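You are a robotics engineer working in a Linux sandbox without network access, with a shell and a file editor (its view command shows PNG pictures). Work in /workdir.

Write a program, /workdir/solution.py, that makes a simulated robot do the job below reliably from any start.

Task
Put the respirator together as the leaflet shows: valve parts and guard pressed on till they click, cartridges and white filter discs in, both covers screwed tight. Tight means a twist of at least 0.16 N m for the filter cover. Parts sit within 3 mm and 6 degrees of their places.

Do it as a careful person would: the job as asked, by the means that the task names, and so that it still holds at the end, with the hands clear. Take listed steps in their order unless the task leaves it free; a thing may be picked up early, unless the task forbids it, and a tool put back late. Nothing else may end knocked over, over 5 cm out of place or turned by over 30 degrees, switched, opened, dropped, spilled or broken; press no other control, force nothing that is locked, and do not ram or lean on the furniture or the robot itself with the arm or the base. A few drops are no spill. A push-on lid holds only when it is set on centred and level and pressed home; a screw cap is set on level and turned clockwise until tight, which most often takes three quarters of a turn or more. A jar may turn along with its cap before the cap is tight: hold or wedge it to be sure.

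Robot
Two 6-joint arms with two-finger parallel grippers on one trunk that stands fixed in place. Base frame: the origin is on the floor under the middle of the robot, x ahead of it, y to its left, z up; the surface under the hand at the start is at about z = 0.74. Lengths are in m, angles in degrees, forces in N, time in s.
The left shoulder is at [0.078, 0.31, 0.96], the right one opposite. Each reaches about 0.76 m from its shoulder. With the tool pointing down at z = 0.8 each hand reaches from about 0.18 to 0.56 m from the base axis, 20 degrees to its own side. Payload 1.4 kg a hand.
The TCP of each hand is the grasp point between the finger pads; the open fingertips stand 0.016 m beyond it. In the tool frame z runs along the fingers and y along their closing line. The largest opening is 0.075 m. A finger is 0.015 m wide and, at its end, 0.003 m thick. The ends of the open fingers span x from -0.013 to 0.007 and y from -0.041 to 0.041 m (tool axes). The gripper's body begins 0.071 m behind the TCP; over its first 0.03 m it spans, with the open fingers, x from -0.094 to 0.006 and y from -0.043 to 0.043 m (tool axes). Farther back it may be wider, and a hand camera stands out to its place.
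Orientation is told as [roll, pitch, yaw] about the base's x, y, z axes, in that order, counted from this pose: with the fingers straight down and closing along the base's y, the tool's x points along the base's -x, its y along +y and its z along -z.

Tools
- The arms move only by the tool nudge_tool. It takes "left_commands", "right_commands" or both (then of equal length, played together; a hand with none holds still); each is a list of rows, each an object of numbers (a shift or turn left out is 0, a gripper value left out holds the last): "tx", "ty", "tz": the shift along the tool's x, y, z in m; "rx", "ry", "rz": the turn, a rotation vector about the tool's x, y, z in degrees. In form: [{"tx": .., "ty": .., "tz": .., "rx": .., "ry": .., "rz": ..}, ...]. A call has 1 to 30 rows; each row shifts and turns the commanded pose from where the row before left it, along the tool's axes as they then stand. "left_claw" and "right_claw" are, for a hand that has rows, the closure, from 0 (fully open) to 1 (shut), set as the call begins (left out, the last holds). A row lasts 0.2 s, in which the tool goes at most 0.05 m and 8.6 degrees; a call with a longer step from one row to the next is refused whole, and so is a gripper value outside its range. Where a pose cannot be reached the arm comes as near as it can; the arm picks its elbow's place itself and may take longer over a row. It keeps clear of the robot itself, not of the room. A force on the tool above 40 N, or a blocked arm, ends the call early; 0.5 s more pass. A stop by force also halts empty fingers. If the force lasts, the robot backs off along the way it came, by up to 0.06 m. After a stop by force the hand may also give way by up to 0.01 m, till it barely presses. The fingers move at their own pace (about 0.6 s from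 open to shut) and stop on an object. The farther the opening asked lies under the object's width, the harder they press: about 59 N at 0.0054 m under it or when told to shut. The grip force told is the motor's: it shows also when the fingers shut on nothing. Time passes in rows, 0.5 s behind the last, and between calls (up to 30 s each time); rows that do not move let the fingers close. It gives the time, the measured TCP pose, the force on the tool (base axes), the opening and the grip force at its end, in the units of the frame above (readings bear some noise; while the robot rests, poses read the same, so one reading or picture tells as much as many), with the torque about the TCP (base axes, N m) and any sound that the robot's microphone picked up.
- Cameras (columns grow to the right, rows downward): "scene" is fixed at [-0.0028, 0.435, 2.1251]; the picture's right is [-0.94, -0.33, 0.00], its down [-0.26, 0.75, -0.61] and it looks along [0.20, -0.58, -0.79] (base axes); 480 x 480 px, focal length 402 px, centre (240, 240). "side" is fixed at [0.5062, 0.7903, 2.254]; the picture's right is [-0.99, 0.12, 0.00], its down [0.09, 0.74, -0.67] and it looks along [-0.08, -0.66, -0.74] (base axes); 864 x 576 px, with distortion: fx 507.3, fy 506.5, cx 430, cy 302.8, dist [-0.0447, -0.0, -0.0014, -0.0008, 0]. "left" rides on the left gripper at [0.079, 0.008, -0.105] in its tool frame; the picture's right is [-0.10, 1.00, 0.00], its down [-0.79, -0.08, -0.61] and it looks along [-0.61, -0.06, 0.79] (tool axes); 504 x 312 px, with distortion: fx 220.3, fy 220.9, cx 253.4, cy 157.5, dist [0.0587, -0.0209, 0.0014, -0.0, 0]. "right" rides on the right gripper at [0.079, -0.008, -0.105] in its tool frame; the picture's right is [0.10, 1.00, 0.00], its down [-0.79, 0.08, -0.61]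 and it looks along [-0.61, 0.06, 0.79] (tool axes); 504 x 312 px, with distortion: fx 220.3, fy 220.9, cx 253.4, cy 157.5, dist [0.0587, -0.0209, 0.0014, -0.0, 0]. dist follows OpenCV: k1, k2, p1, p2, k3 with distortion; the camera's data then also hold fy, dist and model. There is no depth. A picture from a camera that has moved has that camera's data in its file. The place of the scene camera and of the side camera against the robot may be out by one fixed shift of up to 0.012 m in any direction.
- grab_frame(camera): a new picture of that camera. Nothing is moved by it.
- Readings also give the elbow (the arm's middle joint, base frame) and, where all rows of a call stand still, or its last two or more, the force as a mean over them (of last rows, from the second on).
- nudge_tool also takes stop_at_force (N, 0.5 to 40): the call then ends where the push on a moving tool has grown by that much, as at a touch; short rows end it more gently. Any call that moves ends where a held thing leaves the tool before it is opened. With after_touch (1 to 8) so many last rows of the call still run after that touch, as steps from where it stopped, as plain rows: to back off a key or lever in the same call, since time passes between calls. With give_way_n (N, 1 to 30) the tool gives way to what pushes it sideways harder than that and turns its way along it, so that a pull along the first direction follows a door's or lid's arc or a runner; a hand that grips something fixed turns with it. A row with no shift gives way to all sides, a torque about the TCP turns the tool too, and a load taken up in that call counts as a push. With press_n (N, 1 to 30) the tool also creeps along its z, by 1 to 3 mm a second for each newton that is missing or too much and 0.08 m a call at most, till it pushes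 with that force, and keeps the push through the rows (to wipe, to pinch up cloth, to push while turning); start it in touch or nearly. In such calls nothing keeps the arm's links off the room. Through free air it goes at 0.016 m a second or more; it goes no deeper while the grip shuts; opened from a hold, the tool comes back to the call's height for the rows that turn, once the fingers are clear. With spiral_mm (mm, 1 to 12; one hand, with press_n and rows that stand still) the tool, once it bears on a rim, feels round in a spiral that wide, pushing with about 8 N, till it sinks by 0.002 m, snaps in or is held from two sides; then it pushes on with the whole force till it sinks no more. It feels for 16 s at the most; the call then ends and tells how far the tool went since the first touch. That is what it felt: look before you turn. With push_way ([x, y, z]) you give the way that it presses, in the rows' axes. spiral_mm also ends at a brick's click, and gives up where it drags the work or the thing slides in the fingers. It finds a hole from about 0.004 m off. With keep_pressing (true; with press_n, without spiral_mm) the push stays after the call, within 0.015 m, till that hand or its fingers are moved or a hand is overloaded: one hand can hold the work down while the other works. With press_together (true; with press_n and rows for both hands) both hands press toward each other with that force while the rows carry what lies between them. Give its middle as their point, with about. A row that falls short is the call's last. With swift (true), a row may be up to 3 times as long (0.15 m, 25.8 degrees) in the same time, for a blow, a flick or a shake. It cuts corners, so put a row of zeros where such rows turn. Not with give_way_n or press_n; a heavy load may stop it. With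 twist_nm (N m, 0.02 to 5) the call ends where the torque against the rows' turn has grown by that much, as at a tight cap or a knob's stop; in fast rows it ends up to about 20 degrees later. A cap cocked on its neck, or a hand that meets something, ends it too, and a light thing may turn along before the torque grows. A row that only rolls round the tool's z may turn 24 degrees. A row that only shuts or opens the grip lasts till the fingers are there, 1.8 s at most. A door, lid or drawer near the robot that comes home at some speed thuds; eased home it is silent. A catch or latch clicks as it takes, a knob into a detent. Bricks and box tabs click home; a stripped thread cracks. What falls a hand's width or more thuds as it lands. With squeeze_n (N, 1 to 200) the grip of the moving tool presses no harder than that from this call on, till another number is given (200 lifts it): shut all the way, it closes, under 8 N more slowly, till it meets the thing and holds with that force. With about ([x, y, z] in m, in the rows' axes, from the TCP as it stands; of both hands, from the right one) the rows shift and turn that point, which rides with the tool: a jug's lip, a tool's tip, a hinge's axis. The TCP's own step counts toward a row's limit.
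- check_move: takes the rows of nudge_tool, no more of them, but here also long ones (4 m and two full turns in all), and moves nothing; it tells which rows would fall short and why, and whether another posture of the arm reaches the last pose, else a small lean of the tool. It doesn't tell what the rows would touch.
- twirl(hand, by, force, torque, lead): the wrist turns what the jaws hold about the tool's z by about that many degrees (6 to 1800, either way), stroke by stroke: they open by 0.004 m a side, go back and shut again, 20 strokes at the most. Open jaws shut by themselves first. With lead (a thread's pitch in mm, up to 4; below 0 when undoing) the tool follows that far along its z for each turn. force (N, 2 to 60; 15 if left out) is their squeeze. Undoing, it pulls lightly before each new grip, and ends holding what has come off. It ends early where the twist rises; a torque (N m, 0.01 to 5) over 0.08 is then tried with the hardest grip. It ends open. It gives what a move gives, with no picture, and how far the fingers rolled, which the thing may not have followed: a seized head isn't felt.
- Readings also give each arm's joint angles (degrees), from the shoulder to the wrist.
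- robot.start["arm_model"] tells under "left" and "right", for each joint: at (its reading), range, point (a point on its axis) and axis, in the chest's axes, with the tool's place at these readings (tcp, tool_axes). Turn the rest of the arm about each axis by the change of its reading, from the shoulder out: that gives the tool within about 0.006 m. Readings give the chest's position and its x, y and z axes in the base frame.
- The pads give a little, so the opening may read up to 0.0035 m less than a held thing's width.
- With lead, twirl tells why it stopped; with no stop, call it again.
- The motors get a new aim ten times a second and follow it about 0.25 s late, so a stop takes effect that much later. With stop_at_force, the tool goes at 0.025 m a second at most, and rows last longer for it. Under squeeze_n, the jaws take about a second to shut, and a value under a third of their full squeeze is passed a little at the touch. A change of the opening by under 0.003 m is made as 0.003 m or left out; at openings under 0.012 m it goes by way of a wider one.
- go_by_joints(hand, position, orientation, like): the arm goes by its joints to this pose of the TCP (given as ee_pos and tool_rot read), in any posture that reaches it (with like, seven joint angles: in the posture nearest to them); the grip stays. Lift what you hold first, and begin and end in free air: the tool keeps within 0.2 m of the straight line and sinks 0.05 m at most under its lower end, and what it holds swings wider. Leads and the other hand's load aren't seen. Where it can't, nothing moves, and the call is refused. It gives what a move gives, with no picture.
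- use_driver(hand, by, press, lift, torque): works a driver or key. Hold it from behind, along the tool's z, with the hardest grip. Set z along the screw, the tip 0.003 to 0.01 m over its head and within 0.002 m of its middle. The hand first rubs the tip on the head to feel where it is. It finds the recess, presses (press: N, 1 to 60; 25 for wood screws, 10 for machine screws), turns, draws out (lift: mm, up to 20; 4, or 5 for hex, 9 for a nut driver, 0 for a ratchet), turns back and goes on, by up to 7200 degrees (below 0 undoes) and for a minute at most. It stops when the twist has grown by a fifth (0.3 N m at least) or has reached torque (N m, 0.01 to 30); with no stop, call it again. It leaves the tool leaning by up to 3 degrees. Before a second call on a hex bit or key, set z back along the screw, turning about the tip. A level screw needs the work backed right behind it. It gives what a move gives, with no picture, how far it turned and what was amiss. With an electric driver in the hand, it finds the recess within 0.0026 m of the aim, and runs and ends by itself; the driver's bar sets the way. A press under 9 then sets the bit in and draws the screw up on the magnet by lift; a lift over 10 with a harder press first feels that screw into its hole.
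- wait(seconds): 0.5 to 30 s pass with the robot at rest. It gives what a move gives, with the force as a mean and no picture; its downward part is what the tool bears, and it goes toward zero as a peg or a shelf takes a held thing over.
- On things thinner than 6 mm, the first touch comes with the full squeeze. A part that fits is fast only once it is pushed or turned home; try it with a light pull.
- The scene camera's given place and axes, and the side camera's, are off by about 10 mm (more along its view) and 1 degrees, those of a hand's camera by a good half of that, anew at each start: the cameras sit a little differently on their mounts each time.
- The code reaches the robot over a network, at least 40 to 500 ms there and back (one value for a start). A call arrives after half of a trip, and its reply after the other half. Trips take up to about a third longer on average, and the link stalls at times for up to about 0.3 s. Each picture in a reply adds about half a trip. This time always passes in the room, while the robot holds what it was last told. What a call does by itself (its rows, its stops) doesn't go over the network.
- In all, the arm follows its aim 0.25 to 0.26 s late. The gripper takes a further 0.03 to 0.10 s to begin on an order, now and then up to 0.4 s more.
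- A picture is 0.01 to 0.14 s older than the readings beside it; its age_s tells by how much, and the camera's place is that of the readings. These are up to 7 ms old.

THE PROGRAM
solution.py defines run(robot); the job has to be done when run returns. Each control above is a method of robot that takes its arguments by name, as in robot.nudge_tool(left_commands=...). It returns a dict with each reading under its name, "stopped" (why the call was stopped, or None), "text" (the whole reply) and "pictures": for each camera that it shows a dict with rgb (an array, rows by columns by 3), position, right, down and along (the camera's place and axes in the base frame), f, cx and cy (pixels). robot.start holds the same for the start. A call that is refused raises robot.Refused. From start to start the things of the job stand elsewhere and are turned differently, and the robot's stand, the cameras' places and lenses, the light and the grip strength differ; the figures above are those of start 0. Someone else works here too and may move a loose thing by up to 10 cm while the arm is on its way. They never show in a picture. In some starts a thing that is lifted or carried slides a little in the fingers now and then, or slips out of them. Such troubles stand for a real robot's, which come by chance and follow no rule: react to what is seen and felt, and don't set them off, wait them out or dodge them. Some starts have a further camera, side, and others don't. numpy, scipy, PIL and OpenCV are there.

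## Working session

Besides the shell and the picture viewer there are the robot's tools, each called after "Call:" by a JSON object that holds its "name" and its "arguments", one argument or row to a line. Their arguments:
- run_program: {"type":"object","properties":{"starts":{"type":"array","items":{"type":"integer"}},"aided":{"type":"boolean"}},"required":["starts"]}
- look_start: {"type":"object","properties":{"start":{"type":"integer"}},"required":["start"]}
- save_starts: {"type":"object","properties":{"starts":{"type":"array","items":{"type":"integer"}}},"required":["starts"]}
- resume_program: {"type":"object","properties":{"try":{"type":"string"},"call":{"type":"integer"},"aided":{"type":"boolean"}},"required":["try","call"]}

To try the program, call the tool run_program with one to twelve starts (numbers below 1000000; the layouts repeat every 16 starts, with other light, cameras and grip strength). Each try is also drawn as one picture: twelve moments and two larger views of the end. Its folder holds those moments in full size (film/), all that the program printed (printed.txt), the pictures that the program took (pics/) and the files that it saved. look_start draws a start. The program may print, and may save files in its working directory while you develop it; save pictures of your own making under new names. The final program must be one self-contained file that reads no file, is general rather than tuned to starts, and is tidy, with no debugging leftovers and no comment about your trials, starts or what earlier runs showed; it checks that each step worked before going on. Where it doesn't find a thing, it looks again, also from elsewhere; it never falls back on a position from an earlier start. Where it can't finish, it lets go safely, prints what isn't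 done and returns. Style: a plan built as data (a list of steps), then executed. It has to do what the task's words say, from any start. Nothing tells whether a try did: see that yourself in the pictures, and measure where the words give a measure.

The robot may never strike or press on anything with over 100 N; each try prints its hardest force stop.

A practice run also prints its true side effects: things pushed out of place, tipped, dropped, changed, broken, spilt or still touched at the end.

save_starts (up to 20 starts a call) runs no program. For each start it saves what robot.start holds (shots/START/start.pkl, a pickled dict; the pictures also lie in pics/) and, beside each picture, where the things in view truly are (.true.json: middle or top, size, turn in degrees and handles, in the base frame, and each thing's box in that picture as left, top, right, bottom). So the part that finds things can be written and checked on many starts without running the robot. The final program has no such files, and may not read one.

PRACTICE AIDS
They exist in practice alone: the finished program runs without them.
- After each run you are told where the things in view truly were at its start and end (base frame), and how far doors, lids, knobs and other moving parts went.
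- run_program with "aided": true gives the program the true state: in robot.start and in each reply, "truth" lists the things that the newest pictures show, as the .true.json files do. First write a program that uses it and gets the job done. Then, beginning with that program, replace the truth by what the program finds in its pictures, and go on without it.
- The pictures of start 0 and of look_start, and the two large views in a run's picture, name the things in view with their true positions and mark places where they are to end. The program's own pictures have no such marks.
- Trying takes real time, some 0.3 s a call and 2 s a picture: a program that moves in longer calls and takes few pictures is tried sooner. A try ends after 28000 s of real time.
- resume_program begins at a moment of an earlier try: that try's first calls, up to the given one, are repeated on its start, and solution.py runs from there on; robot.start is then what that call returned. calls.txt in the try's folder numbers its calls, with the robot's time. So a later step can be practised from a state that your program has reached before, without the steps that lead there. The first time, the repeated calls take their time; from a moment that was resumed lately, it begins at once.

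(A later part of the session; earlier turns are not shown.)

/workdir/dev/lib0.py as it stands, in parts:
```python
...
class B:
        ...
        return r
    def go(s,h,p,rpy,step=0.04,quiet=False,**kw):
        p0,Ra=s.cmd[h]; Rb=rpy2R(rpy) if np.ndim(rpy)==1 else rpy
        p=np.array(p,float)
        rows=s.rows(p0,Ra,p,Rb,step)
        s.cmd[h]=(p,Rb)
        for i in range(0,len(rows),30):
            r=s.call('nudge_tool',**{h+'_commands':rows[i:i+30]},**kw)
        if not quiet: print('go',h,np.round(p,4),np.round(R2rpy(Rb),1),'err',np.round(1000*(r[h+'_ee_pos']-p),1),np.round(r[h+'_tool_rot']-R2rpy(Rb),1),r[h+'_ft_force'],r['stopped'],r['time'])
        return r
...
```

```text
truly, at the end (base frame, m): respirator facepiece middle [0.469, -0.1, 0.787], turned -90.0 degrees; filter cartridge middle [0.512, 0.045, 0.761], turned -99.0 degrees; white filter disc middle [0.37, 0.165, 0.758], turned -90.0 degrees; filter cartridge middle [0.404, -0.454, 0.757], turned -39.0 degrees; white filter disc middle [0.37, -0.365, 0.758], turned -90.0 degrees; valve seat middle [0.352, -0.013, 0.76], turned -100.0 degrees; orange valve disc middle [0.338, -0.093, 0.754], turned -126.0 degrees; valve guard middle [0.305, -0.168, 0.765], turned -12.0 degrees; blue valve disc middle [0.291, 0.141, 0.754], turned 29.0 degrees; filter cover middle [0.484, 0.217, 0.765], turned -124.0 degrees; blue valve disc middle [0.577, -0.139, 0.752], turned 113.0 degrees; filter cover middle [0.538, -0.343, 0.765], turned -90.0 degrees; respirator board middle [0.42, -0.1, 0.748], turned -90.0 degrees
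 2.5  1. ] [ 0.2 -0.5  0.8] [-5.6, 1.3, -2.1] None 7.9
go right [ 0.39 -0.31  0.94] [  0. -10.  15.] err [-4.1 -1.4 -0.2] [-0.2  0.7 -0.8] [-6.0, -0.1, -1.5] None 9.9
go right [ 0.46 -0.31  0.93] [ -0. -16. -10.] err [-4.7  1.3  3.3] [0.4 0.5 0.3] [-6.9, -0.8, -1.8] None 12.0
go right [ 0.52 -0.31  0.93] [  0. -22.  10.] err [-5.   1.7  2.1] [-0.1  0.3 -0.4] [-6.6, 0.4, -1.4] None 13.7
go right [ 0.51 -0.09  0.93] [  0. -28.  20.] err [-4.5 -2.8  1.7] [ 0.3  0.3 -0.1] [-6.2, -3.7, -1.6] None 16.2
go right [ 0.45 -0.09  0.93] [  0. -22.   5.] err [ 4.4 -0.9 -1.4] [ 0.3 -0.3  0.2] [8.5, 3.6, 1.3] None 17.9
go right [ 0.38 -0.09  0.94] [  0. -10.  30.] err [ 3.1 -0.5 -3.6] [-0.4 -0.  -0.5] [0.2, -0.4, 0.5] None 19.9
go right [ 0.32 -0.09  0.94] [0. 0. 0.] err [ 4.8  0.5 -4. ] [-0.4 -0.3  0.1] [4.8, 1.8, 0.7] None 22.0
go right [ 0.23 -0.09  0.94] [ 0.  0. 15.] err [ 3.4 -3.9 -3.1] [-0.7  0.4 -0.7] [4.8, 3.5, 1.5] None 23.7
go right [ 0.33 -0.2   0.89] [ 0. 15.  0.] err [0.8 0.3 2. ] [-0.4 -0.8  0.1] [-6.4, -1.3, -1.0] None 25.8
0 0.075
0.25 0.056
0.5 0.038
0.75 0.019
1.0 0.0
go right [ 0.24 -0.42  0.98] [0. 0. 0.] err [ 2.   1.  -3.1] [-0.2  0.8  0.1] [0.7, 1.6, -2.5] None 39.0
go left [0.24 0.31 0.94] [0. 0. 0.] err [0.9 4.8 2. ] [ 0.2  0.3 -0.1] [3.9, 1.1, 1.8] None 40.4
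go left [0.33 0.31 0.94] [ 0.  0. 15.] err [-6.4  1.  -0.7] [ 0.   0.  -0.7] [-5.3, -1.0, -1.5] None 42.2
go left [0.39 0.31 0.94] [ -0. -10. -15.] err [-4.   2.7  2. ] [0.4 0.5 0.8] [-8.1, -0.2, -2.7] None 44.3
go left [0.46 0.31 0.93] [  0. -16.  10.] err [-5.7 -1.6  1.7] [-0.3  0.5 -0.4] [-7.2, -0.5, -1.5] None 46.3
go left [0.52 0.31 0.93] [ -0. -22. -10.] err [-4.3 -1.1  2.1] [0.4 0.4 0.2] [-9.1, -1.1, -2.6] None 48.3
go left [0.51 0.09 0.93] [  0. -28. -20.] err [-4.4  2.3  1.1] [-0.1  0.1 -0.3] [-9.2, 4.1, -2.6] None 50.6
go left [0.45 0.09 0.93] [ -0. -22.  -5.] err [ 1.9  1.3 -3.4] [-0.2  0.3 -0.2] [7.0, -3.5, 1.2] None 52.7
go left [0.38 0.09 0.94] [  0. -10. -30.] err [ 3.2 -0.9 -3.7] [ 0.3 -0.1  0.8] [4.4, -2.1, 0.4] None 54.7
go left [0.32 0.09 0.94] [0. 0. 0.] err [ 3.5  0.8 -2.1] [ 0.2 -0.3 -0.1] [4.8, -2.3, 1.3] None 56.7
go left [0.23 0.09 0.94] [  0.   0. -15.] err [-1.4 -0.1 -0.8] [0.3 0.3 0.7] [4.3, -3.3, 1.7] None 58.5
go left [0.33 0.2  0.89] [ 0. 15.  0.] err [-1.2 -3.1  2.1] [ 0.2 -0.7 -0.1] [-6.4, 2.4, -1.1] None 60.5
0 0.075
0.25 0.056
0.5 0.038
0.75 0.019
1.0 0.0
go left [0.24 0.42 0.98] [0. 0. 0.] err [-0.2 -4.  -3.2] [ 0.   1.  -0.1] [0.0, -0.1, -3.3] None 73.5

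start 6: the program ran to its end; ended at 60 s after 66 calls; force stops 0; side effects: none; picture: runs/009_start6/film.png
truly, at the start (base frame, m): respirator facepiece middle [0.471, 0.035, 0.787], turned -177.0 degrees; filter cartridge middle [0.296, 0.385, 0.759], turned 176.0 degrees; white filter disc middle [0.368, 0.311, 0.758], turned -91.0 degrees; filter cartridge middle [0.49, -0.09, 0.761], turned -90.0 degrees; white filter disc middle [0.362, -0.219, 0.758], turned -91.0 degrees; valve seat middle [0.309, 0.068, 0.759], turned 170.0 degrees; orange valve disc middle [0.381, 0.144, 0.754], turned 175.0 degrees; valve guard middle [0.319, -0.028, 0.765], turned -91.0 degrees; blue valve disc middle [0.268, 0.221, 0.754], turned 87.0 degrees; filter cover middle [0.503, 0.345, 0.765], turned -19.0 degrees; blue valve disc middle [0.509, 0.154, 0.754], turned 132.0 degrees; filter cover middle [0.521, -0.218, 0.765], turned 83.0 degrees; respirator board middle [0.415, 0.046, 0.748], turned -91.0 degrees
truly, at the end (base frame, m): respirator facepiece middle [0.471, 0.035, 0.787], turned -177.0 degrees; filter cartridge middle [0.296, 0.385, 0.759], turned 176.0 degrees; white filter disc middle [0.368, 0.311, 0.758], turned -91.0 degrees; filter cartridge middle [0.49, -0.09, 0.761], turned -90.0 degrees; white filter disc middle [0.362, -0.219, 0.758], turned -91.0 degrees; valve seat middle [0.309, 0.068, 0.759], turned 170.0 degrees; orange valve disc middle [0.381, 0.144, 0.754], turned 175.0 degrees; valve guard middle [0.319, -0.028, 0.765], turned -91.0 degrees; blue valve disc middle [0.268, 0.221, 0.754], turned 87.0 degrees; filter cover middle [0.503, 0.345, 0.765], turned -19.0 degrees; blue valve disc middle [0.509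, 0.154, 0.754], turned 132.0 degrees; filter cover middle [0.521, -0.218, 0.765], turned 83.0 degrees
.3  1.   1.1] [-0.3  0.3  0.8] [-6.1, 0.9, -2.3] None 7.3
go right [ 0.39 -0.31  0.94] [  0. -10.  15.] err [-5.6 -2.   1.3] [-0.1  0.4 -0.9] [-8.1, 0.8, -1.9] None 8.8
go right [ 0.46 -0.31  0.93] [ -0. -16. -10.] err [-5.8  0.7  0.2] [0.2 0.3 0.4] [-8.5, -0.9, -1.8] None 10.5
go right [ 0.52 -0.31  0.93] [  0. -22.  10.] err [-4.1  0.6  1. ] [-0.4  0.5 -0.4] [-6.9, -0.2, -3.0] None 11.8
go right [ 0.51 -0.09  0.93] [  0. -28.  20.] err [-2.3 -2.7  3.2] [0.  0.  0.2] [-9.1, -4.2, -3.9] None 13.8
go right [ 0.45 -0.09  0.93] [  0. -22.   5.] err [ 4.1  0.7 -3.3] [-0.   0.2  0.1] [5.7, 2.4, 1.7] None 15.2
go right [ 0.38 -0.09  0.94] [  0. -10.  30.] err [ 3.3  0.8 -2.6] [-0.4 -0.  -0.6] [4.7, 2.1, 0.3] None 16.7
go right [ 0.32 -0.09  0.94] [0. 0. 0.] err [ 4.5 -0.3 -3.1] [-0.5 -0.4  0.2] [4.7, 2.3, 0.5] None 18.3
go right [ 0.23 -0.09  0.94] [ 0.  0. 15.] err [ 1.8  0.7 -1.6] [-0.3  0.1 -0.6] [4.5, 3.2, 2.5] None 19.6
go right [ 0.33 -0.2   0.89] [ 0. 15.  0.] err [-0.5  0.9  0.4] [-0.3 -0.7  0.2] [-1.4, -1.2, -0.2] None 21.2
0 0.075
0.25 0.056
0.5 0.038
0.75 0.019
1.0 0.0
go right [ 0.24 -0.42  0.98] [0. 0. 0.] err [-1.1  2.5 -4.8] [0.  0.9 0. ] [1.4, -0.4, -0.4] None 32.1
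go left [0.24 0.31 0.94] [0. 0. 0.] err [0.8 3.5 2.5] [ 0.1  0.3 -0.1] [4.2, 0.9, 2.2] None 33.3
go left [0.33 0.31 0.94] [ 0.  0. 15.] err [-1.  -0.1  0.9] [ 0.  -0.3 -0.4] [-5.1, -1.3, -2.0] None 34.7
go left [0.39 0.31 0.94] [ -0. -10. -15.] err [-4.   2.2  1.9] [0.3 0.6 0.7] [-5.9, -0.3, -2.5] None 36.2
go left [0.46 0.31 0.93] [  0. -16.  10.] err [-5.3 -0.3  2.1] [-0.   0.5 -0.4] [-8.0, -0.2, -1.5] None 37.8
go left [0.52 0.31 0.93] [ -0. -22. -10.] err [-5.2 -1.2  2.5] [0.4 0.3 0.1] [-6.0, -1.2, -1.0] None 39.1
go left [0.51 0.09 0.93] [  0. -28. -20.] err [-5.5  3.1  1.8] [ 0.1  0.4 -0.1] [-6.6, 3.9, -2.3] None 41.1
go left [0.45 0.09 0.93] [ -0. -22.  -5.] err [ 2.4 -0.4 -3.4] [ 0.  -0.2 -0.2] [0.0, 0.4, -0.8] None 42.6
go left [0.38 0.09 0.94] [  0. -10. -30.] err [ 3.9 -0.9 -2.7] [ 0.4 -0.3  0.6] [4.7, -3.6, 2.1] None 44.1
go left [0.32 0.09 0.94] [0. 0. 0.] err [ 4.3  0.3 -2.5] [ 0.4 -0.2 -0.3] [4.0, -2.7, 0.8] None 45.7
go left [0.23 0.09 0.94] [  0.   0. -15.] err [ 0.8  0.  -1.5] [0.5 0.3 0.5] [4.2, -4.3, 0.6] None 47.2
go left [0.33 0.2  0.89] [ 0. 15.  0.] err [-2.6 -0.6  0.9] [ 0.3 -1.  -0.2] [-6.3, 1.2, -0.7] None 48.8
0 0.075
0.25 0.056
0.5 0.038
0.75 0.019
1.0 0.0
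go left [0.24 0.42 0.98] [0. 0. 0.] err [-1.8 -1.2 -4.1] [ 0.   0.7 -0.1] [0.0, -0.1, -2.8] None 59.8

start 7: the program ran to its end; ended at 61 s after 66 calls; force stops 0; side effects: none; picture: runs/009_start7/film.png
truly, at the start (base frame, m): respirator facepiece middle [0.506, -0.087, 0.787], turned 91.0 degrees; filter cartridge middle [0.481, 0.075, 0.761], turned -79.0 degrees; white filter disc middle [0.42, 0.215, 0.758], turned -90.0 degrees; filter cartridge middle [0.372, -0.224, 0.761], turned -114.0 degrees; white filter disc middle [0.42, -0.315, 0.758], turned -90.0 degrees; valve seat middle [0.4, 0.044, 0.76], turned 140.0 degrees; orange valve disc middle [0.383, -0.07, 0.754], turned -5.0 degrees; valve guard middle [0.375, -0.125, 0.765], turned -90.0 degrees; blue valve disc middle [0.302, 0.028, 0.746], turned -164.0 degrees; filter cover middle [0.451, 0.308, 0.761], turned 72.0 degrees; blue valve disc middle [0.461, -0.426, 0.746], turned 93.0 degrees; filter cover middle [0.641, -0.325, 0.762], turned -130.0 degrees; respirator board middle [0.47, -0.05, 0.748], turned -90.0 degrees
truly, at the end (base frame, m): respirator facepiece middle [0.506, -0.087, 0.787], turned 91.0 degrees; filter cartridge middle [0.481, 0.075, 0.761], turned -79.0 degrees; white filter disc middle [0.42, 0.215, 0.758], turned -90.0 degrees; filter cartridge middle [0.372, -0.224, 0.761], turned -114.0 degrees; white filter disc middle [0.42, -0.315, 0.758], turned -90.0 degrees; valve seat middle [0.4, 0.044, 0.76], turned 140.0 degrees; orange valve disc middle [0.383, -0.07, 0.754], turned -5.0 degrees; valve guard middle [0.375, -0.125, 0.765], turned -90.0 degrees; blue valve disc middle [0.302, 0.028, 0.746], turned -164.0 degrees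; filter cover middle [0.451, 0.308, 0.761], turned 72.0 degrees; blue valve disc middle [0.461, -0.426, 0.746], turned 93.0 degrees; filter cover middle [0.641, -0.325, 0.762], turned -130.0 degrees
r [-1.7  3.   0.1] [ 0.2 -0.4  0.7] [-5.2, 0.8, -1.7] None 7.0
go right [ 0.39 -0.31  0.94] [  0. -10.  15.] err [-5.8 -2.5 -0.9] [-0.4  0.6 -0.6] [-6.1, 1.1, -2.5] None 8.6
go right [ 0.46 -0.31  0.93] [ -0. -16. -10.] err [-2.6 -0.2  1.6] [0.2 0.3 0.3] [-0.7, 0.3, 0.3] None 10.2
go right [ 0.52 -0.31  0.93] [  0. -22.  10.] err [-3.2 -0.6  1.9] [-0.3  0.1 -0.5] [-8.6, 0.3, -3.1] None 11.6
go right [ 0.51 -0.09  0.93] [  0. -28.  20.] err [-0.5 -3.   2.6] [0.  0.2 0.4] [-5.1, -2.6, -3.0] None 13.7
go right [ 0.45 -0.09  0.93] [  0. -22.   5.] err [ 4.9  0.9 -3.5] [0.5 0.1 0. ] [7.6, 3.5, 0.2] None 15.1
go right [ 0.38 -0.09  0.94] [  0. -10.  30.] err [ 4.6  0.3 -4.2] [-0.3 -0.1 -0.9] [7.7, 4.0, 2.4] None 16.7
go right [ 0.32 -0.09  0.94] [0. 0. 0.] err [ 4.6 -0.1 -2.8] [-0.3 -0.4  0.2] [6.0, 3.3, 0.9] None 18.4
go right [ 0.23 -0.09  0.94] [ 0.  0. 15.] err [ 2.4  0.3 -1.6] [-0.4  0.2 -0.7] [4.6, 3.5, 1.5] None 19.8
go right [ 0.33 -0.2   0.89] [ 0. 15.  0.] err [-1.6  0.5  1.1] [-0.3 -0.9 -0.1] [-6.5, -0.8, -0.9] None 21.5
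0 0.0749
0.25 0.056
0.5 0.0381
0.75 0.0189
1.0 0.0
go right [ 0.24 -0.42  0.98] [0. 0. 0.] err [-2.   0.5 -4.8] [0.  1.3 0.2] [0.6, 1.7, -3.5] None 32.5
go left [0.24 0.31 0.94] [0. 0. 0.] err [-0.7  2.4  0.3] [ 0.3  0.3 -0.1] [3.5, 0.4, 1.5] None 33.8
go left [0.33 0.31 0.94] [ 0.  0. 15.] err [-2.1  0.3 -0.2] [ 0.1  0.1 -0.8] [-4.9, -1.6, -1.5] None 35.2
go left [0.39 0.31 0.94] [ -0. -10. -15.] err [-5.3  3.4  0. ] [0.3 0.6 0.9] [-2.8, 1.8, -1.0] None 36.8
go left [0.46 0.31 0.93] [  0. -16.  10.] err [-6.3 -1.1  0.2] [-0.5  0.7 -0.3] [-5.5, -0.8, -1.3] None 38.5
go left [0.52 0.31 0.93] [ -0. -22. -10.] err [-4.5 -0.5  2.3] [0.3 0.6 0.3] [-8.2, -0.8, -2.2] None 39.9
go left [0.51 0.09 0.93] [  0. -28. -20.] err [0.4 0.7 1.6] [-0.2  0.  -0.1] [-8.8, 4.3, -3.6] None 41.9
go left [0.45 0.09 0.93] [ -0. -22.  -5.] err [ 3.9 -1.7 -3.2] [-0.2  0.1 -0.4] [6.8, -3.5, 0.7] None 43.4
go left [0.38 0.09 0.94] [  0. -10. -30.] err [ 5.1  0.  -3.3] [ 0.1 -0.4  0.5] [2.6, -1.1, 0.2] None 45.0
go left [0.32 0.09 0.94] [0. 0. 0.] err [ 3.5  0.2 -2.6] [ 0.2 -0.1 -0.1] [2.0, 0.4, 0.0] None 46.6
go left [0.23 0.09 0.94] [  0.   0. -15.] err [ 1.6  1.3 -0.5] [0.4 0.5 0.6] [3.6, -2.2, 1.7] None 48.1
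go left [0.33 0.2  0.89] [ 0. 15.  0.] err [-0.7 -0.6 -0.8] [ 0.2 -0.6 -0.1] [-6.2, 2.1, -1.4] None 49.7
0 0.0749
0.25 0.056
0.5 0.0381
0.75 0.0189
1.0 0.0
go left [0.24 0.42 0.98] [0. 0. 0.] err [-2.  -0.2 -6.2] [0.  0.9 0.2] [-0.9, -1.5, -3.5] None 60.7

start 8: the program ran to its end; ended at 70 s after 66 calls; force stops 0; side effects: none; picture: runs/009_start8/film.png
truly, at the start (base frame, m): respirator facepiece middle [0.443, -0.118, 0.787], turned -178.0 degrees; filter cartridge middle [0.52, 0.127, 0.761], turned -48.0 degrees; white filter disc middle [0.37, 0.165, 0.758], turned -90.0 degrees; filter cartridge middle [0.277, -0.37, 0.761], turned 174.0 degrees; white filter disc middle [0.37, -0.365, 0.758], turned -90.0 degrees; valve seat middle [0.325, -0.025, 0.761], turned -90.0 degrees; orange valve disc middle [0.32, -0.1, 0.754], turned -90.0 degrees; valve guard middle [0.325, -0.175, 0.765], turned -90.0 degrees; blue valve disc middle [0.299, -0.243, 0.754], turned 105.0 degrees; filter cover middle [0.534, 0.25, 0.762], turned 47.0 degrees; blue valve disc middle [0.577, -0.078, 0.752], turned 105.0 degrees; filter cover middle [0.566, -0.422, 0.762], turned 96.0 degrees; respirator board middle [0.42, -0.1, 0.748], turned -90.0 degrees
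truly, at the end (base frame, m): respirator facepiece middle [0.443, -0.118, 0.787], turned -178.0 degrees; filter cartridge middle [0.52, 0.127, 0.761], turned -48.0 degrees; white filter disc middle [0.37, 0.165, 0.758], turned -90.0 degrees; filter cartridge middle [0.277, -0.37, 0.761], turned 174.0 degrees; white filter disc middle [0.37, -0.365, 0.758], turned -90.0 degrees; valve seat middle [0.325, -0.025, 0.761], turned -90.0 degrees; orange valve disc middle [0.32, -0.1, 0.754], turned -90.0 degrees; valve guard middle [0.325, -0.175, 0.765], turned -90.0 degrees; blue valve disc middle [0.299, -0.243, 0.754], turned 105.0 degrees; filter cover middle [0.534, 0.25, 0.762], turned 47.0 degrees; blue valve disc middle [0.577, -0.078, 0.752], turned 105.0 degrees; filter cover middle [0.566, -0.422, 0.762], turned 96.0 degrees; respirator board middle [0.42, -0.1, 0.748], turned -90.0 degrees
-2. ] [ 0.2 -0.3  0.7] [-5.4, -0.2, -2.9] None 7.9
go right [ 0.39 -0.31  0.94] [  0. -10.  15.] err [-5.6 -0.9  0. ] [-0.2  0.5 -0.6] [-5.7, 0.0, -1.7] None 9.7
go right [ 0.46 -0.31  0.93] [ -0. -16. -10.] err [-3.7  1.5  1.6] [0.3 0.2 0.3] [0.9, -0.2, 0.7] None 11.8
go right [ 0.52 -0.31  0.93] [  0. -22.  10.] err [-4.1  2.   2. ] [-0.2  0.2 -0.1] [-9.3, 1.5, -2.6] None 13.4
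go right [ 0.51 -0.09  0.93] [  0. -28.  20.] err [ 3.2 -1.9  0.2] [ 0.4 -0.4  0. ] [-7.7, -4.0, -2.9] None 15.7
go right [ 0.45 -0.09  0.93] [  0. -22.   5.] err [ 3.8 -0.4 -3.5] [ 0.1 -0.2  0.2] [6.9, 2.5, 1.4] None 17.3
go right [ 0.38 -0.09  0.94] [  0. -10.  30.] err [ 4.8 -0.3 -3.6] [-0.2 -0.3 -0.7] [6.5, 3.2, 2.0] None 19.2
go right [ 0.32 -0.09  0.94] [0. 0. 0.] err [ 3.5  1.7 -1.4] [-0.1 -0.4  0. ] [5.3, 2.6, 0.1] None 21.0
go right [ 0.23 -0.09  0.94] [ 0.  0. 15.] err [-0.5  3.3 -1.8] [-0.3  0.4 -0.8] [3.8, 3.3, 1.2] None 22.7
go right [ 0.33 -0.2   0.89] [ 0. 15.  0.] err [-3.   0.3 -0.7] [ 0.  -1.   0.1] [-6.9, -2.0, -1.0] None 24.6
0 0.0749
0.25 0.056
0.5 0.0381
0.75 0.0189
1.0 0.0
go right [ 0.24 -0.42  0.98] [0. 0. 0.] err [ 1.7  2.1 -4.2] [0.  1.1 0.1] [-0.3, 0.9, -4.0] None 36.9
go left [0.24 0.31 0.94] [0. 0. 0.] err [ 2.4 -0.3 -1.3] [ 0.1  0.3 -0.3] [3.4, 1.4, 1.2] None 38.2
go left [0.33 0.31 0.94] [ 0.  0. 15.] err [-1.2  0.9  0.1] [ 0.1 -0.2 -0.9] [-5.1, -0.2, -2.0] None 39.9
go left [0.39 0.31 0.94] [ -0. -10. -15.] err [-4.2  1.8 -0.3] [0.1 0.6 0.7] [-2.3, 0.7, -2.0] None 41.9
go left [0.46 0.31 0.93] [  0. -16.  10.] err [-4.  -1.2  0.3] [-0.   0.4 -0.4] [-8.4, 1.0, -2.8] None 43.8
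go left [0.52 0.31 0.93] [ -0. -22. -10.] err [-5.3 -1.9  0.9] [0.1 0.3 0.5] [-8.2, -0.2, -2.9] None 45.4
go left [0.51 0.09 0.93] [  0. -28. -20.] err [-0.7  1.5  2.2] [-0.3 -0.1  0.1] [-10.3, 4.0, -3.8] None 47.7
go left [0.45 0.09 0.93] [ -0. -22.  -5.] err [ 5.7 -2.1 -2.3] [-0.2  0.1 -0.3] [5.7, -1.9, 1.2] None 49.4
go left [0.38 0.09 0.94] [  0. -10. -30.] err [ 2.9  0.4 -3. ] [0.  0.2 0.6] [0.7, -0.3, -1.6] None 51.2
go left [0.32 0.09 0.94] [0. 0. 0.] err [ 2.8 -0.4 -3.3] [ 0.4 -0.2 -0.4] [7.0, -4.8, 1.5] None 53.3
go left [0.23 0.09 0.94] [  0.   0. -15.] err [ 0.   1.2 -0.5] [0.4 0.3 0.7] [-0.3, 0.5, -0.9] None 55.2
go left [0.33 0.2  0.89] [ 0. 15.  0.] err [-3.1  0.7 -1.4] [ 0.4 -0.9  0.1] [-5.8, 1.6, -1.2] None 57.0
0 0.0749
0.25 0.056
0.5 0.0381
0.75 0.0189
1.0 0.0
go left [0.24 0.42 0.98] [0. 0. 0.] err [-1.8  1.2 -4.1] [-0.2  1.1  0.2] [1.9, -0.2, -2.0] None 69.5

start 9: the program ran to its end; ended at 59 s after 66 calls; force stops 0; side effects: none; picture: runs/009_start9/film.png
truly, at the start (base frame, m): respirator facepiece middle [0.431, -0.092, 0.787], turned -89.0 degrees; filter cartridge middle [0.504, 0.068, 0.761], turned 151.0 degrees; white filter disc middle [0.328, 0.171, 0.758], turned -89.0 degrees; filter cartridge middle [0.244, -0.281, 0.761], turned 140.0 degrees; white filter disc middle [0.338, -0.359, 0.758], turned -89.0 degrees; valve seat middle [0.299, -0.048, 0.759], turned 4.0 degrees; orange valve disc middle [0.283, -0.095, 0.754], turned -89.0 degrees; valve guard middle [0.289, -0.169, 0.765], turned -89.0 degrees; blue valve disc middle [0.391, 0.027, 0.754], turned 73.0 degrees; filter cover middle [0.316, 0.31, 0.757], turned -143.0 degrees; blue valve disc middle [0.195, -0.2, 0.746], turned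 128.0 degrees; filter cover middle [0.293, -0.473, 0.757], turned 118.0 degrees; respirator board middle [0.383, -0.093, 0.748], turned -89.0 degrees; respirator leaflet middle [0.657, -0.117, 0.873], turned -89.0 degrees
truly, at the end (base frame, m): respirator facepiece middle [0.431, -0.092, 0.787], turned -89.0 degrees; filter cartridge middle [0.504, 0.068, 0.761], turned 151.0 degrees; white filter disc middle [0.328, 0.171, 0.758], turned -89.0 degrees; filter cartridge middle [0.244, -0.281, 0.761], turned 140.0 degrees; white filter disc middle [0.338, -0.359, 0.758], turned -89.0 degrees; valve seat middle [0.299, -0.048, 0.759], turned 4.0 degrees; orange valve disc middle [0.283, -0.095, 0.754], turned -89.0 degrees; valve guard middle [0.289, -0.169, 0.765], turned -89.0 degrees; blue valve disc middle [0.391, 0.027, 0.754], turned 73.0 degrees; filter cover middle [0.316, 0.31, 0.757], turned -143.0 degrees; blue valve disc middle [0.195, -0.2, 0.746], turned 128.0 degrees; filter cover middle [0.293, -0.473, 0.757], turned 118.0 degrees; respirator board middle [0.383, -0.093, 0.748], turned -89.0 degrees
 3.   0.6] [0.1 0.  0.5] [-5.7, 0.1, -3.0] None 6.8
go right [ 0.39 -0.31  0.94] [  0. -10.  15.] err [-5.3 -1.  -0.7] [-0.2  0.6 -0.9] [-4.2, -1.3, -2.1] None 8.4
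go right [ 0.46 -0.31  0.93] [ -0. -16. -10.] err [-6.2  1.4  0.3] [0.4 0.7 0.5] [-4.6, 0.3, -0.9] None 9.9
go right [ 0.52 -0.31  0.93] [  0. -22.  10.] err [-5.9  0.7  2. ] [-0.3  0.3 -0.1] [-10.1, 1.7, -3.6] None 11.3
go right [ 0.51 -0.09  0.93] [  0. -28.  20.] err [-5.9 -2.   1.9] [0.1 0.3 0.3] [-8.5, -4.2, -1.7] None 13.3
go right [ 0.45 -0.09  0.93] [  0. -22.   5.] err [ 3.2  0.6 -2.2] [ 0.4 -0.1  0.2] [6.9, 3.1, 1.5] None 14.6
go right [ 0.38 -0.09  0.94] [  0. -10.  30.] err [ 2.6 -0.7 -3.6] [-0.5 -0.3 -0.5] [7.5, 5.1, 1.0] None 16.2
go right [ 0.32 -0.09  0.94] [0. 0. 0.] err [ 4.4 -0.6 -3.4] [-0.4 -0.2  0.3] [3.3, 1.8, 0.8] None 17.8
go right [ 0.23 -0.09  0.94] [ 0.  0. 15.] err [ 2.3  0.3 -1.4] [-0.3  0.1 -0.6] [4.9, 2.7, 1.8] None 19.1
go right [ 0.33 -0.2   0.89] [ 0. 15.  0.] err [-0.1  1.   2.1] [-0.4 -0.6 -0.2] [-6.7, -1.7, -1.0] None 20.7
0 0.0749
0.25 0.056
0.5 0.0381
0.75 0.0189
1.0 0.0
go right [ 0.24 -0.42  0.98] [0. 0. 0.] err [ 0.1  0.2 -4.2] [ 0.1  0.6 -0.1] [3.0, -0.9, 0.6] None 31.5
go left [0.24 0.31 0.94] [0. 0. 0.] err [-0.6  0.8  2.2] [0.  0.4 0. ] [4.2, 1.2, 1.7] None 32.7
go left [0.33 0.31 0.94] [ 0.  0. 15.] err [-0.5 -3.1 -0.5] [-0.1 -0.3 -0.5] [-5.6, -1.0, -2.5] None 34.1
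go left [0.39 0.31 0.94] [ -0. -10. -15.] err [-3.7  2.3  0. ] [0.3 0.4 0.9] [0.3, 0.6, 0.5] None 35.6
go left [0.46 0.31 0.93] [  0. -16.  10.] err [-3.  -1.8  1. ] [-0.2  0.4 -0.5] [-7.8, 0.6, -2.5] None 37.3
go left [0.52 0.31 0.93] [ -0. -22. -10.] err [-3.1 -1.4  2.7] [ 0.2  0.1 -0.1] [-8.2, -1.1, -2.4] None 38.7
go left [0.51 0.09 0.93] [  0. -28. -20.] err [-0.6  0.8 -0.4] [-0.3  0.  -0.1] [-8.2, 4.0, -2.4] None 40.7
go left [0.45 0.09 0.93] [ -0. -22.  -5.] err [ 4.  -0.3 -4.1] [-0.4 -0.1 -0. ] [8.3, -4.1, 0.6] None 42.0
go left [0.38 0.09 0.94] [  0. -10. -30.] err [ 5.6  1.6 -3.2] [ 0.2 -0.3  0.8] [7.0, -3.5, 1.6] None 43.6
go left [0.32 0.09 0.94] [0. 0. 0.] err [ 4.5 -0.2 -3. ] [ 0.2 -0.2  0. ] [5.2, -2.9, 0.9] None 45.2
go left [0.23 0.09 0.94] [  0.   0. -15.] err [ 2.   0.4 -2.3] [0.4 0.4 0.8] [4.7, -3.6, 1.8] None 46.5
go left [0.33 0.2  0.89] [ 0. 15.  0.] err [ 1.5  0.8 -0.2] [ 0.2 -0.9 -0.3] [-6.2, 0.9, -1.0] None 48.1
0 0.0749
0.25 0.056
0.5 0.0381
0.75 0.0189
1.0 0.0
go left [0.24 0.42 0.98] [0. 0. 0.] err [-0.5 -2.  -5. ] [ 0.   1.1 -0.1] [1.8, -1.3, -1.3] None 58.8

start 10: the program ran to its end; ended at 58 s after 66 calls; force stops 0; side effects: none; picture: runs/009_start10/film.png
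truly, at the start (base frame, m): respirator facepiece middle [0.539, -0.024, 0.787], turned 73.0 degrees; filter cartridge middle [0.635, 0.17, 0.761], turned 109.0 degrees; white filter disc middle [0.444, 0.217, 0.758], turned -88.0 degrees; filter cartridge middle [0.39, -0.19, 0.761], turned 178.0 degrees; white filter disc middle [0.464, -0.313, 0.758], turned -88.0 degrees; valve seat middle [0.406, 0.025, 0.761], turned -88.0 degrees; orange valve disc middle [0.404, -0.05, 0.754], turned -88.0 degrees; valve guard middle [0.412, -0.125, 0.765], turned -88.0 degrees; blue valve disc middle [0.357, 0.106, 0.754], turned -141.0 degrees; filter cover middle [0.578, 0.296, 0.763], turned 49.0 degrees; blue valve disc middle [0.663, -0.335, 0.754], turned 144.0 degrees; filter cover middle [0.551, -0.223, 0.765], turned -108.0 degrees; respirator board middle [0.504, -0.046, 0.748], turned -88.0 degrees
truly, at the end (base frame, m): respirator facepiece middle [0.539, -0.024, 0.787], turned 73.0 degrees; filter cartridge middle [0.635, 0.17, 0.761], turned 109.0 degrees; white filter disc middle [0.444, 0.217, 0.758], turned -88.0 degrees; filter cartridge middle [0.39, -0.19, 0.761], turned 178.0 degrees; white filter disc middle [0.464, -0.313, 0.758], turned -88.0 degrees; valve seat middle [0.406, 0.025, 0.761], turned -88.0 degrees; orange valve disc middle [0.404, -0.05, 0.754], turned -88.0 degrees; valve guard middle [0.412, -0.125, 0.765], turned -88.0 degrees; blue valve disc middle [0.357, 0.106, 0.754], turned -141.0 degrees; filter cover middle [0.578, 0.296, 0.763], turned 49.0 degrees; blue valve disc middle [0.663, -0.335, 0.754], turned 144.0 degrees; filter cover middle [0.551, -0.223, 0.765], turned -108.0 degrees
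  0.8] [ 0.1 -0.4  0.6] [-6.0, 1.4, -2.1] None 7.2
go right [ 0.39 -0.31  0.94] [  0. -10.  15.] err [-6.4 -1.3  2. ] [-0.3  0.3 -0.7] [-3.9, -0.7, -0.4] None 8.8
go right [ 0.46 -0.31  0.93] [ -0. -16. -10.] err [-5.3  2.6  3. ] [0.3 0.1 0.5] [-7.9, -0.5, -2.8] None 10.5
go right [ 0.52 -0.31  0.93] [  0. -22.  10.] err [-2.5  0.8  3.6] [-0.7 -0.  -0.1] [-8.1, 0.4, -2.0] None 11.9
go right [ 0.51 -0.09  0.93] [  0. -28.  20.] err [-3.8 -5.2  0.9] [ 0.2  0.2 -0.1] [-1.4, -0.6, -0.6] None 13.8
go right [ 0.45 -0.09  0.93] [  0. -22.   5.] err [ 4.5  1.9 -4.6] [ 0.3 -0.2  0.1] [5.9, 3.0, 0.0] None 15.2
go right [ 0.38 -0.09  0.94] [  0. -10.  30.] err [ 2.4 -1.9 -5.9] [-0.4  0.2 -0.5] [-0.5, -2.0, -1.0] None 16.7
go right [ 0.32 -0.09  0.94] [0. 0. 0.] err [ 6.3  0.3 -5.5] [-0.5 -0.1  0.1] [4.5, 1.7, 1.6] None 18.2
go right [ 0.23 -0.09  0.94] [ 0.  0. 15.] err [ 2.1 -1.9 -1.6] [-0.7  0.4 -0.9] [2.9, 2.3, 1.4] None 19.6
go right [ 0.33 -0.2   0.89] [ 0. 15.  0.] err [-0.8 -2.6  0. ] [-0.2 -1.1  0.2] [-6.2, -1.2, -0.8] None 21.1
0 0.0752
0.25 0.056
0.5 0.038
0.75 0.0192
1.0 0.0
go right [ 0.24 -0.42  0.98] [0. 0. 0.] err [-2.1  3.1 -6.8] [0.  0.9 0. ] [-1.5, 0.3, -3.6] None 31.6
go left [0.24 0.31 0.94] [0. 0. 0.] err [0.2 3.7 3.1] [ 0.   0.1 -0.1] [3.8, 1.0, 1.5] None 32.8
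go left [0.33 0.31 0.94] [ 0.  0. 15.] err [-3.4 -1.2  0.8] [ 0.1  0.2 -0.7] [-5.6, -0.8, -2.4] None 34.1
go left [0.39 0.31 0.94] [ -0. -10. -15.] err [-6.5  2.5  1.5] [0.2 0.5 0.7] [-4.0, 1.0, -0.8] None 35.7
go left [0.46 0.31 0.93] [  0. -16.  10.] err [-4.1 -0.6  1.1] [-0.   0.5 -0.4] [-5.6, -0.2, -0.7] None 37.2
go left [0.52 0.31 0.93] [ -0. -22. -10.] err [-5.9 -0.1  2.3] [ 0.5  0.5 -0. ] [-6.6, -1.3, -1.6] None 38.6
go left [0.51 0.09 0.93] [  0. -28. -20.] err [-1.2  2.1  3.2] [-0.2  0.3 -0.1] [-7.9, 3.3, -2.6] None 40.5
go left [0.45 0.09 0.93] [ -0. -22.  -5.] err [ 4.2  0.4 -1.6] [-0.3 -0.5 -0.1] [5.9, -2.6, 1.1] None 41.9
go left [0.38 0.09 0.94] [  0. -10. -30.] err [ 4.1  1.  -4.7] [0.2 0.1 0.4] [3.5, -1.6, 0.4] None 43.4
go left [0.32 0.09 0.94] [0. 0. 0.] err [ 4.7  1.1 -1.5] [ 0.2 -0.2  0. ] [4.6, -2.8, 1.2] None 45.0
go left [0.23 0.09 0.94] [  0.   0. -15.] err [ 3.4  0.5 -0.7] [0.2 0.  0.7] [4.9, -3.2, 1.4] None 46.3
go left [0.33 0.2  0.89] [ 0. 15.  0.] err [-1.5  0.7  2.3] [ 0.3 -0.6 -0.2] [-6.9, 1.9, -0.3] None 47.8
0 0.0752
0.25 0.056
0.5 0.038
0.75 0.0192
1.0 0.0
go left [0.24 0.42 0.98] [0. 0. 0.] err [-0.8  0.5 -3.3] [0.  0.8 0.2] [-0.9, -1.1, -3.1] None 58.3

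start 11: the program ran to its end; ended at 63 s after 66 calls; force stops 0; side effects: none; picture: runs/009_start11/film.png
truly, at the start (base frame, m): respirator facepiece middle [0.456, -0.101, 0.787], turned -94.0 degrees; filter cartridge middle [0.557, 0.041, 0.761], turned 20.0 degrees; white filter disc middle [0.377, 0.171, 0.758], turned -94.0 degrees; filter cartridge middle [0.44, -0.279, 0.761], turned -80.0 degrees; white filter disc middle [0.338, -0.357, 0.758], turned -94.0 degrees; valve seat middle [0.318, -0.015, 0.761], turned -94.0 degrees; orange valve disc middle [0.325, -0.09, 0.754], turned -115.0 degrees; valve guard middle [0.309, -0.145, 0.765], turned -174.0 degrees; blue valve disc middle [0.403, 0.033, 0.754], turned 115.0 degrees; filter cover middle [0.488, 0.237, 0.763], turned 120.0 degrees; blue valve disc middle [0.335, -0.293, 0.754], turned -118.0 degrees; filter cover middle [0.457, -0.371, 0.765], turned -94.0 degrees; respirator board middle [0.407, -0.097, 0.748], turned -94.0 degrees; respirator leaflet middle [0.71, -0.114, 0.873], turned -90.0 degrees
truly, at the end (base frame, m): respirator facepiece middle [0.456, -0.101, 0.787], turned -94.0 degrees; filter cartridge middle [0.557, 0.041, 0.761], turned 20.0 degrees; white filter disc middle [0.377, 0.171, 0.758], turned -94.0 degrees; filter cartridge middle [0.44, -0.279, 0.761], turned -80.0 degrees; white filter disc middle [0.338, -0.357, 0.758], turned -94.0 degrees; valve seat middle [0.318, -0.015, 0.761], turned -94.0 degrees; orange valve disc middle [0.325, -0.09, 0.754], turned -115.0 degrees; valve guard middle [0.309, -0.145, 0.765], turned -174.0 degrees; blue valve disc middle [0.403, 0.033, 0.754], turned 115.0 degrees; filter cover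 middle [0.488, 0.237, 0.763], turned 120.0 degrees; blue valve disc middle [0.335, -0.293, 0.754], turned -118.0 degrees; filter cover middle [0.457, -0.371, 0.765], turned -94.0 degrees; respirator board middle [0.407, -0.097, 0.748], turned -94.0 degrees
 3.3  0. ] [0.  0.4 0.7] [-4.3, -0.2, -1.5] None 7.4
go right [ 0.39 -0.31  0.94] [  0. -10.  15.] err [-3.7 -2.   0. ] [-0.5  0.6 -0.6] [-6.0, -0.2, -2.5] None 9.3
go right [ 0.46 -0.31  0.93] [ -0. -16. -10.] err [-4.8  0.7  0.8] [0.2 0.4 0.7] [-4.5, 0.6, -0.8] None 11.0
go right [ 0.52 -0.31  0.93] [  0. -22.  10.] err [-6.5  0.3  0.5] [-0.3  0.5  0. ] [-4.8, 0.3, -1.2] None 12.4
go right [ 0.51 -0.09  0.93] [  0. -28.  20.] err [-4.6 -1.5 -0.6] [-0.2  0.3  0.4] [-1.8, -0.3, 1.3] None 14.5
go right [ 0.45 -0.09  0.93] [  0. -22.   5.] err [ 3.2  2.3 -4.4] [ 0.2 -0.1  0.1] [0.4, 0.0, -0.9] None 16.0
go right [ 0.38 -0.09  0.94] [  0. -10.  30.] err [ 3.4  1.2 -3.2] [-0.5 -0.1 -0.7] [2.3, 2.4, -0.2] None 17.7
go right [ 0.32 -0.09  0.94] [0. 0. 0.] err [ 3.7 -0.2 -2.7] [-0.2 -0.4  0.1] [1.6, -1.0, 0.2] None 19.5
go right [ 0.23 -0.09  0.94] [ 0.  0. 15.] err [ 2.4  0.6 -0.7] [-0.3  0.2 -0.3] [4.0, 3.7, 1.5] None 21.0
go right [ 0.33 -0.2   0.89] [ 0. 15.  0.] err [-3.4  0.5  0.8] [-0.5 -0.5  0. ] [-6.7, -1.8, -0.9] None 22.9
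0 0.0749
0.25 0.0559
0.5 0.0379
0.75 0.019
1.0 0.0
go right [ 0.24 -0.42  0.98] [0. 0. 0.] err [-0.3  0.9 -2.5] [ 0.   1.  -0.2] [1.9, -1.0, 0.1] None 34.2
go left [0.24 0.31 0.94] [0. 0. 0.] err [0.9 0.6 0.9] [ 0.1  0.1 -0.1] [4.3, 1.1, 2.3] None 35.5
go left [0.33 0.31 0.94] [ 0.  0. 15.] err [-1.4 -0.7  0.9] [ 0.1 -0.3 -0.6] [-1.5, -0.7, -1.4] None 37.0
go left [0.39 0.31 0.94] [ -0. -10. -15.] err [-3.7  1.9  1.1] [0.5 0.7 0.9] [-5.8, 0.6, -2.0] None 38.7
go left [0.46 0.31 0.93] [  0. -16.  10.] err [-4.5 -2.5  1.2] [-0.4  0.5 -0.5] [-4.3, 0.9, -0.6] None 40.4
go left [0.52 0.31 0.93] [ -0. -22. -10.] err [-5.1 -1.   1.8] [0.2 0.3 0.3] [-5.1, -1.1, -0.9] None 41.8
go left [0.51 0.09 0.93] [  0. -28. -20.] err [-3.2  0.2  0.7] [-0.3  0.5  0.1] [-7.0, 3.1, -2.8] None 43.9
go left [0.45 0.09 0.93] [ -0. -22.  -5.] err [ 4.4 -1.2 -2.8] [-0.2 -0.  -0. ] [8.1, -4.2, 0.7] None 45.4
go left [0.38 0.09 0.94] [  0. -10. -30.] err [ 5.3 -0.5 -3.8] [ 0.4 -0.2  0.7] [2.3, -0.2, -0.4] None 47.0
go left [0.32 0.09 0.94] [0. 0. 0.] err [ 3.8  0.6 -1.8] [ 0.6 -0.2 -0.3] [3.9, -1.4, 0.3] None 48.7
go left [0.23 0.09 0.94] [  0.   0. -15.] err [2.3 3.9 0.4] [0.3 0.2 0.7] [3.2, -2.6, 1.1] None 50.3
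go left [0.33 0.2  0.89] [ 0. 15.  0.] err [0.3 0.3 0.9] [ 0.4 -1.  -0.1] [-5.9, 1.3, -0.8] None 52.0
0 0.0749
0.25 0.0559
0.5 0.0379
0.75 0.019
1.0 0.0
go left [0.24 0.42 0.98] [0. 0. 0.] err [ 0.5 -0.3 -4.5] [-0.1  0.8  0.1] [1.4, -0.1, -1.3] None 63.4
```

```bash
cd /workdir && sed -i 's/quiet=False/quiet=True/; s/; print(c,b.last.*$//' solution.py && sed -i 's/quiet=False/quiet=True/' dev/lib0.py && tail -5 solution.py
```

```text
        b.go(h,[0.33,s*0.2,0.89],[0,15,0])
        for c in (0,0.25,0.5,0.75,1.0):
            b.call('nudge_tool',**{h+'_commands':[{}]*4,h+'_claw':c}); b.pic(h)
        b.go(h,[0.24,s*0.42,0.98],[0,0,0],**{h+'_claw':0})
    b.save()
```

Call:
{"name": "run_program", "arguments": {
  "starts": [12,13,14,15],
  "aided": true
}}

```text
start 12: the program ran to its end; ended at 54 s after 66 calls; force stops 0; side effects: none; picture: runs/010_start12/film.png
truly, at the start (base frame, m): respirator facepiece middle [0.594, -0.036, 0.787], turned -58.0 degrees; filter cartridge middle [0.506, 0.128, 0.761], turned 102.0 degrees; white filter disc middle [0.47, 0.215, 0.758], turned -90.0 degrees; filter cartridge middle [0.551, -0.198, 0.761], turned 31.0 degrees; white filter disc middle [0.47, -0.315, 0.758], turned -90.0 degrees; valve seat middle [0.419, -0.022, 0.759], turned 3.0 degrees; orange valve disc middle [0.463, -0.057, 0.754], turned 180.0 degrees; valve guard middle [0.408, -0.133, 0.765], turned -137.0 degrees; blue valve disc middle [0.406, 0.154, 0.754], turned -155.0 degrees; filter cover middle [0.559, 0.248, 0.765], turned 19.0 degrees; blue valve disc middle [0.463, -0.239, 0.754], turned -26.0 degrees; filter cover middle [0.665, -0.337, 0.765], turned -87.0 degrees
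truly, at the end (base frame, m): respirator facepiece middle [0.594, -0.036, 0.787], turned -58.0 degrees; filter cartridge middle [0.506, 0.128, 0.761], turned 102.0 degrees; white filter disc middle [0.47, 0.215, 0.758], turned -90.0 degrees; filter cartridge middle [0.551, -0.198, 0.761], turned 31.0 degrees; white filter disc middle [0.47, -0.315, 0.758], turned -90.0 degrees; valve seat middle [0.419, -0.022, 0.759], turned 3.0 degrees; orange valve disc middle [0.463, -0.057, 0.754], turned 180.0 degrees; valve guard middle [0.408, -0.133, 0.765], turned -137.0 degrees; blue valve disc middle [0.406, 0.154, 0.754], turned -155.0 degrees; filter cover middle [0.559, 0.248, 0.765], turned 19.0 degrees; blue valve disc middle [0.463, -0.239, 0.754], turned -26.0 degrees; filter cover middle [0.665, -0.337, 0.765], turned -87.0 degrees

start 13: the program ran to its end; ended at 53 s after 66 calls; force stops 0; side effects: none; picture: runs/010_start13/film.png
truly, at the start (base frame, m): respirator facepiece middle [0.518, 0.018, 0.787], turned 106.0 degrees; filter cartridge middle [0.55, 0.179, 0.761], turned -93.0 degrees; white filter disc middle [0.393, 0.28, 0.758], turned -89.0 degrees; filter cartridge middle [0.572, -0.142, 0.761], turned 89.0 degrees; white filter disc middle [0.398, -0.25, 0.758], turned -89.0 degrees; valve seat middle [0.384, 0.089, 0.759], turned -54.0 degrees; orange valve disc middle [0.391, -0.007, 0.754], turned 51.0 degrees; valve guard middle [0.356, -0.083, 0.765], turned 152.0 degrees; blue valve disc middle [0.431, 0.154, 0.754], turned -161.0 degrees; filter cover middle [0.418, 0.409, 0.757], turned -167.0 degrees; blue valve disc middle [0.307, -0.176, 0.754], turned 26.0 degrees; filter cover middle [0.582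, -0.256, 0.765], turned 31.0 degrees; respirator board middle [0.445, 0.015, 0.748], turned -89.0 degrees
truly, at the end (base frame, m): respirator facepiece middle [0.518, 0.018, 0.787], turned 106.0 degrees; filter cartridge middle [0.55, 0.179, 0.761], turned -93.0 degrees; white filter disc middle [0.393, 0.28, 0.758], turned -89.0 degrees; filter cartridge middle [0.572, -0.142, 0.761], turned 89.0 degrees; white filter disc middle [0.398, -0.25, 0.758], turned -89.0 degrees; valve seat middle [0.384, 0.089, 0.759], turned -54.0 degrees; orange valve disc middle [0.391, -0.007, 0.754], turned 51.0 degrees; valve guard middle [0.356, -0.083, 0.765], turned 152.0 degrees; blue valve disc middle [0.431, 0.154, 0.754], turned -161.0 degrees; filter cover middle [0.418, 0.409, 0.757], turned -167.0 degrees; blue valve disc middle [0.307, -0.176, 0.754], turned 26.0 degrees; filter cover middle [0.582, -0.256, 0.765], turned 31.0 degrees

start 14: the program ran to its end; ended at 58 s after 66 calls; force stops 0; side effects: none; picture: runs/010_start14/film.png
truly, at the start (base frame, m): respirator facepiece middle [0.481, -0.027, 0.787], turned -171.0 degrees; filter cartridge middle [0.266, 0.094, 0.758], turned 89.0 degrees; white filter disc middle [0.389, 0.224, 0.758], turned -93.0 degrees; filter cartridge middle [0.507, -0.193, 0.761], turned -98.0 degrees; white filter disc middle [0.362, -0.306, 0.758], turned -93.0 degrees; valve seat middle [0.334, 0.036, 0.761], turned -93.0 degrees; orange valve disc middle [0.326, -0.038, 0.754], turned -93.0 degrees; valve guard middle [0.311, -0.126, 0.765], turned 162.0 degrees; blue valve disc middle [0.377, -0.221, 0.754], turned 71.0 degrees; filter cover middle [0.48, 0.217, 0.765], turned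 -58.0 degrees; blue valve disc middle [0.549, -0.282, 0.754], turned 82.0 degrees; filter cover middle [0.301, -0.21, 0.765], turned -111.0 degrees; respirator board middle [0.426, -0.044, 0.748], turned -93.0 degrees; respirator leaflet middle [0.712, -0.12, 0.873], turned -91.0 degrees
truly, at the end (base frame, m): respirator facepiece middle [0.481, -0.027, 0.787], turned -171.0 degrees; filter cartridge middle [0.266, 0.094, 0.758], turned 89.0 degrees; white filter disc middle [0.389, 0.224, 0.758], turned -93.0 degrees; filter cartridge middle [0.507, -0.193, 0.761], turned -98.0 degrees; white filter disc middle [0.362, -0.306, 0.758], turned -93.0 degrees; valve seat middle [0.334, 0.036, 0.761], turned -93.0 degrees; orange valve disc middle [0.326, -0.038, 0.754], turned -93.0 degrees; valve guard middle [0.311, -0.126, 0.765], turned 162.0 degrees; blue valve disc middle [0.377, -0.221, 0.754], turned 71.0 degrees; filter cover middle [0.48, 0.217, 0.765], turned -58.0 degrees; blue valve disc middle [0.549, -0.282, 0.754], turned 82.0 degrees; filter cover middle [0.301, -0.21, 0.765], turned -111.0 degrees

start 15: the program ran to its end; ended at 81 s after 66 calls; force stops 0; side effects: none; picture: runs/010_start15/film.png
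truly, at the start (base frame, m): respirator facepiece middle [0.575, -0.112, 0.787], turned -95.0 degrees; filter cartridge middle [0.462, 0.075, 0.761], turned -74.0 degrees; white filter disc middle [0.476, 0.171, 0.758], turned -91.0 degrees; filter cartridge middle [0.465, -0.246, 0.761], turned 80.0 degrees; white filter disc middle [0.468, -0.359, 0.758], turned -91.0 degrees; valve seat middle [0.405, -0.093, 0.759], turned 110.0 degrees; orange valve disc middle [0.469, -0.108, 0.754], turned 172.0 degrees; valve guard middle [0.452, -0.172, 0.765], turned 159.0 degrees; blue valve disc middle [0.667, 0.198, 0.754], turned -139.0 degrees; filter cover middle [0.564, 0.255, 0.762], turned -164.0 degrees; blue valve disc middle [0.464, -0.432, 0.751], turned -72.0 degrees; filter cover middle [0.62, -0.352, 0.765], turned -34.0 degrees; respirator board middle [0.522, -0.095, 0.748], turned -91.0 degrees
truly, at the end (base frame, m): respirator facepiece middle [0.575, -0.112, 0.787], turned -95.0 degrees; filter cartridge middle [0.462, 0.075, 0.761], turned -74.0 degrees; white filter disc middle [0.476, 0.171, 0.758], turned -91.0 degrees; filter cartridge middle [0.465, -0.246, 0.761], turned 80.0 degrees; white filter disc middle [0.468, -0.359, 0.758], turned -91.0 degrees; valve seat middle [0.405, -0.093, 0.759], turned 110.0 degrees; orange valve disc middle [0.469, -0.108, 0.754], turned 172.0 degrees; valve guard middle [0.452, -0.172, 0.765], turned 159.0 degrees; blue valve disc middle [0.667, 0.198, 0.754], turned -139.0 degrees; filter cover middle [0.564, 0.255, 0.762], turned -164.0 degrees; blue valve disc middle [0.464, -0.432, 0.751], turned -72.0 degrees; filter cover middle [0.62, -0.352, 0.765], turned -34.0 degrees
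```

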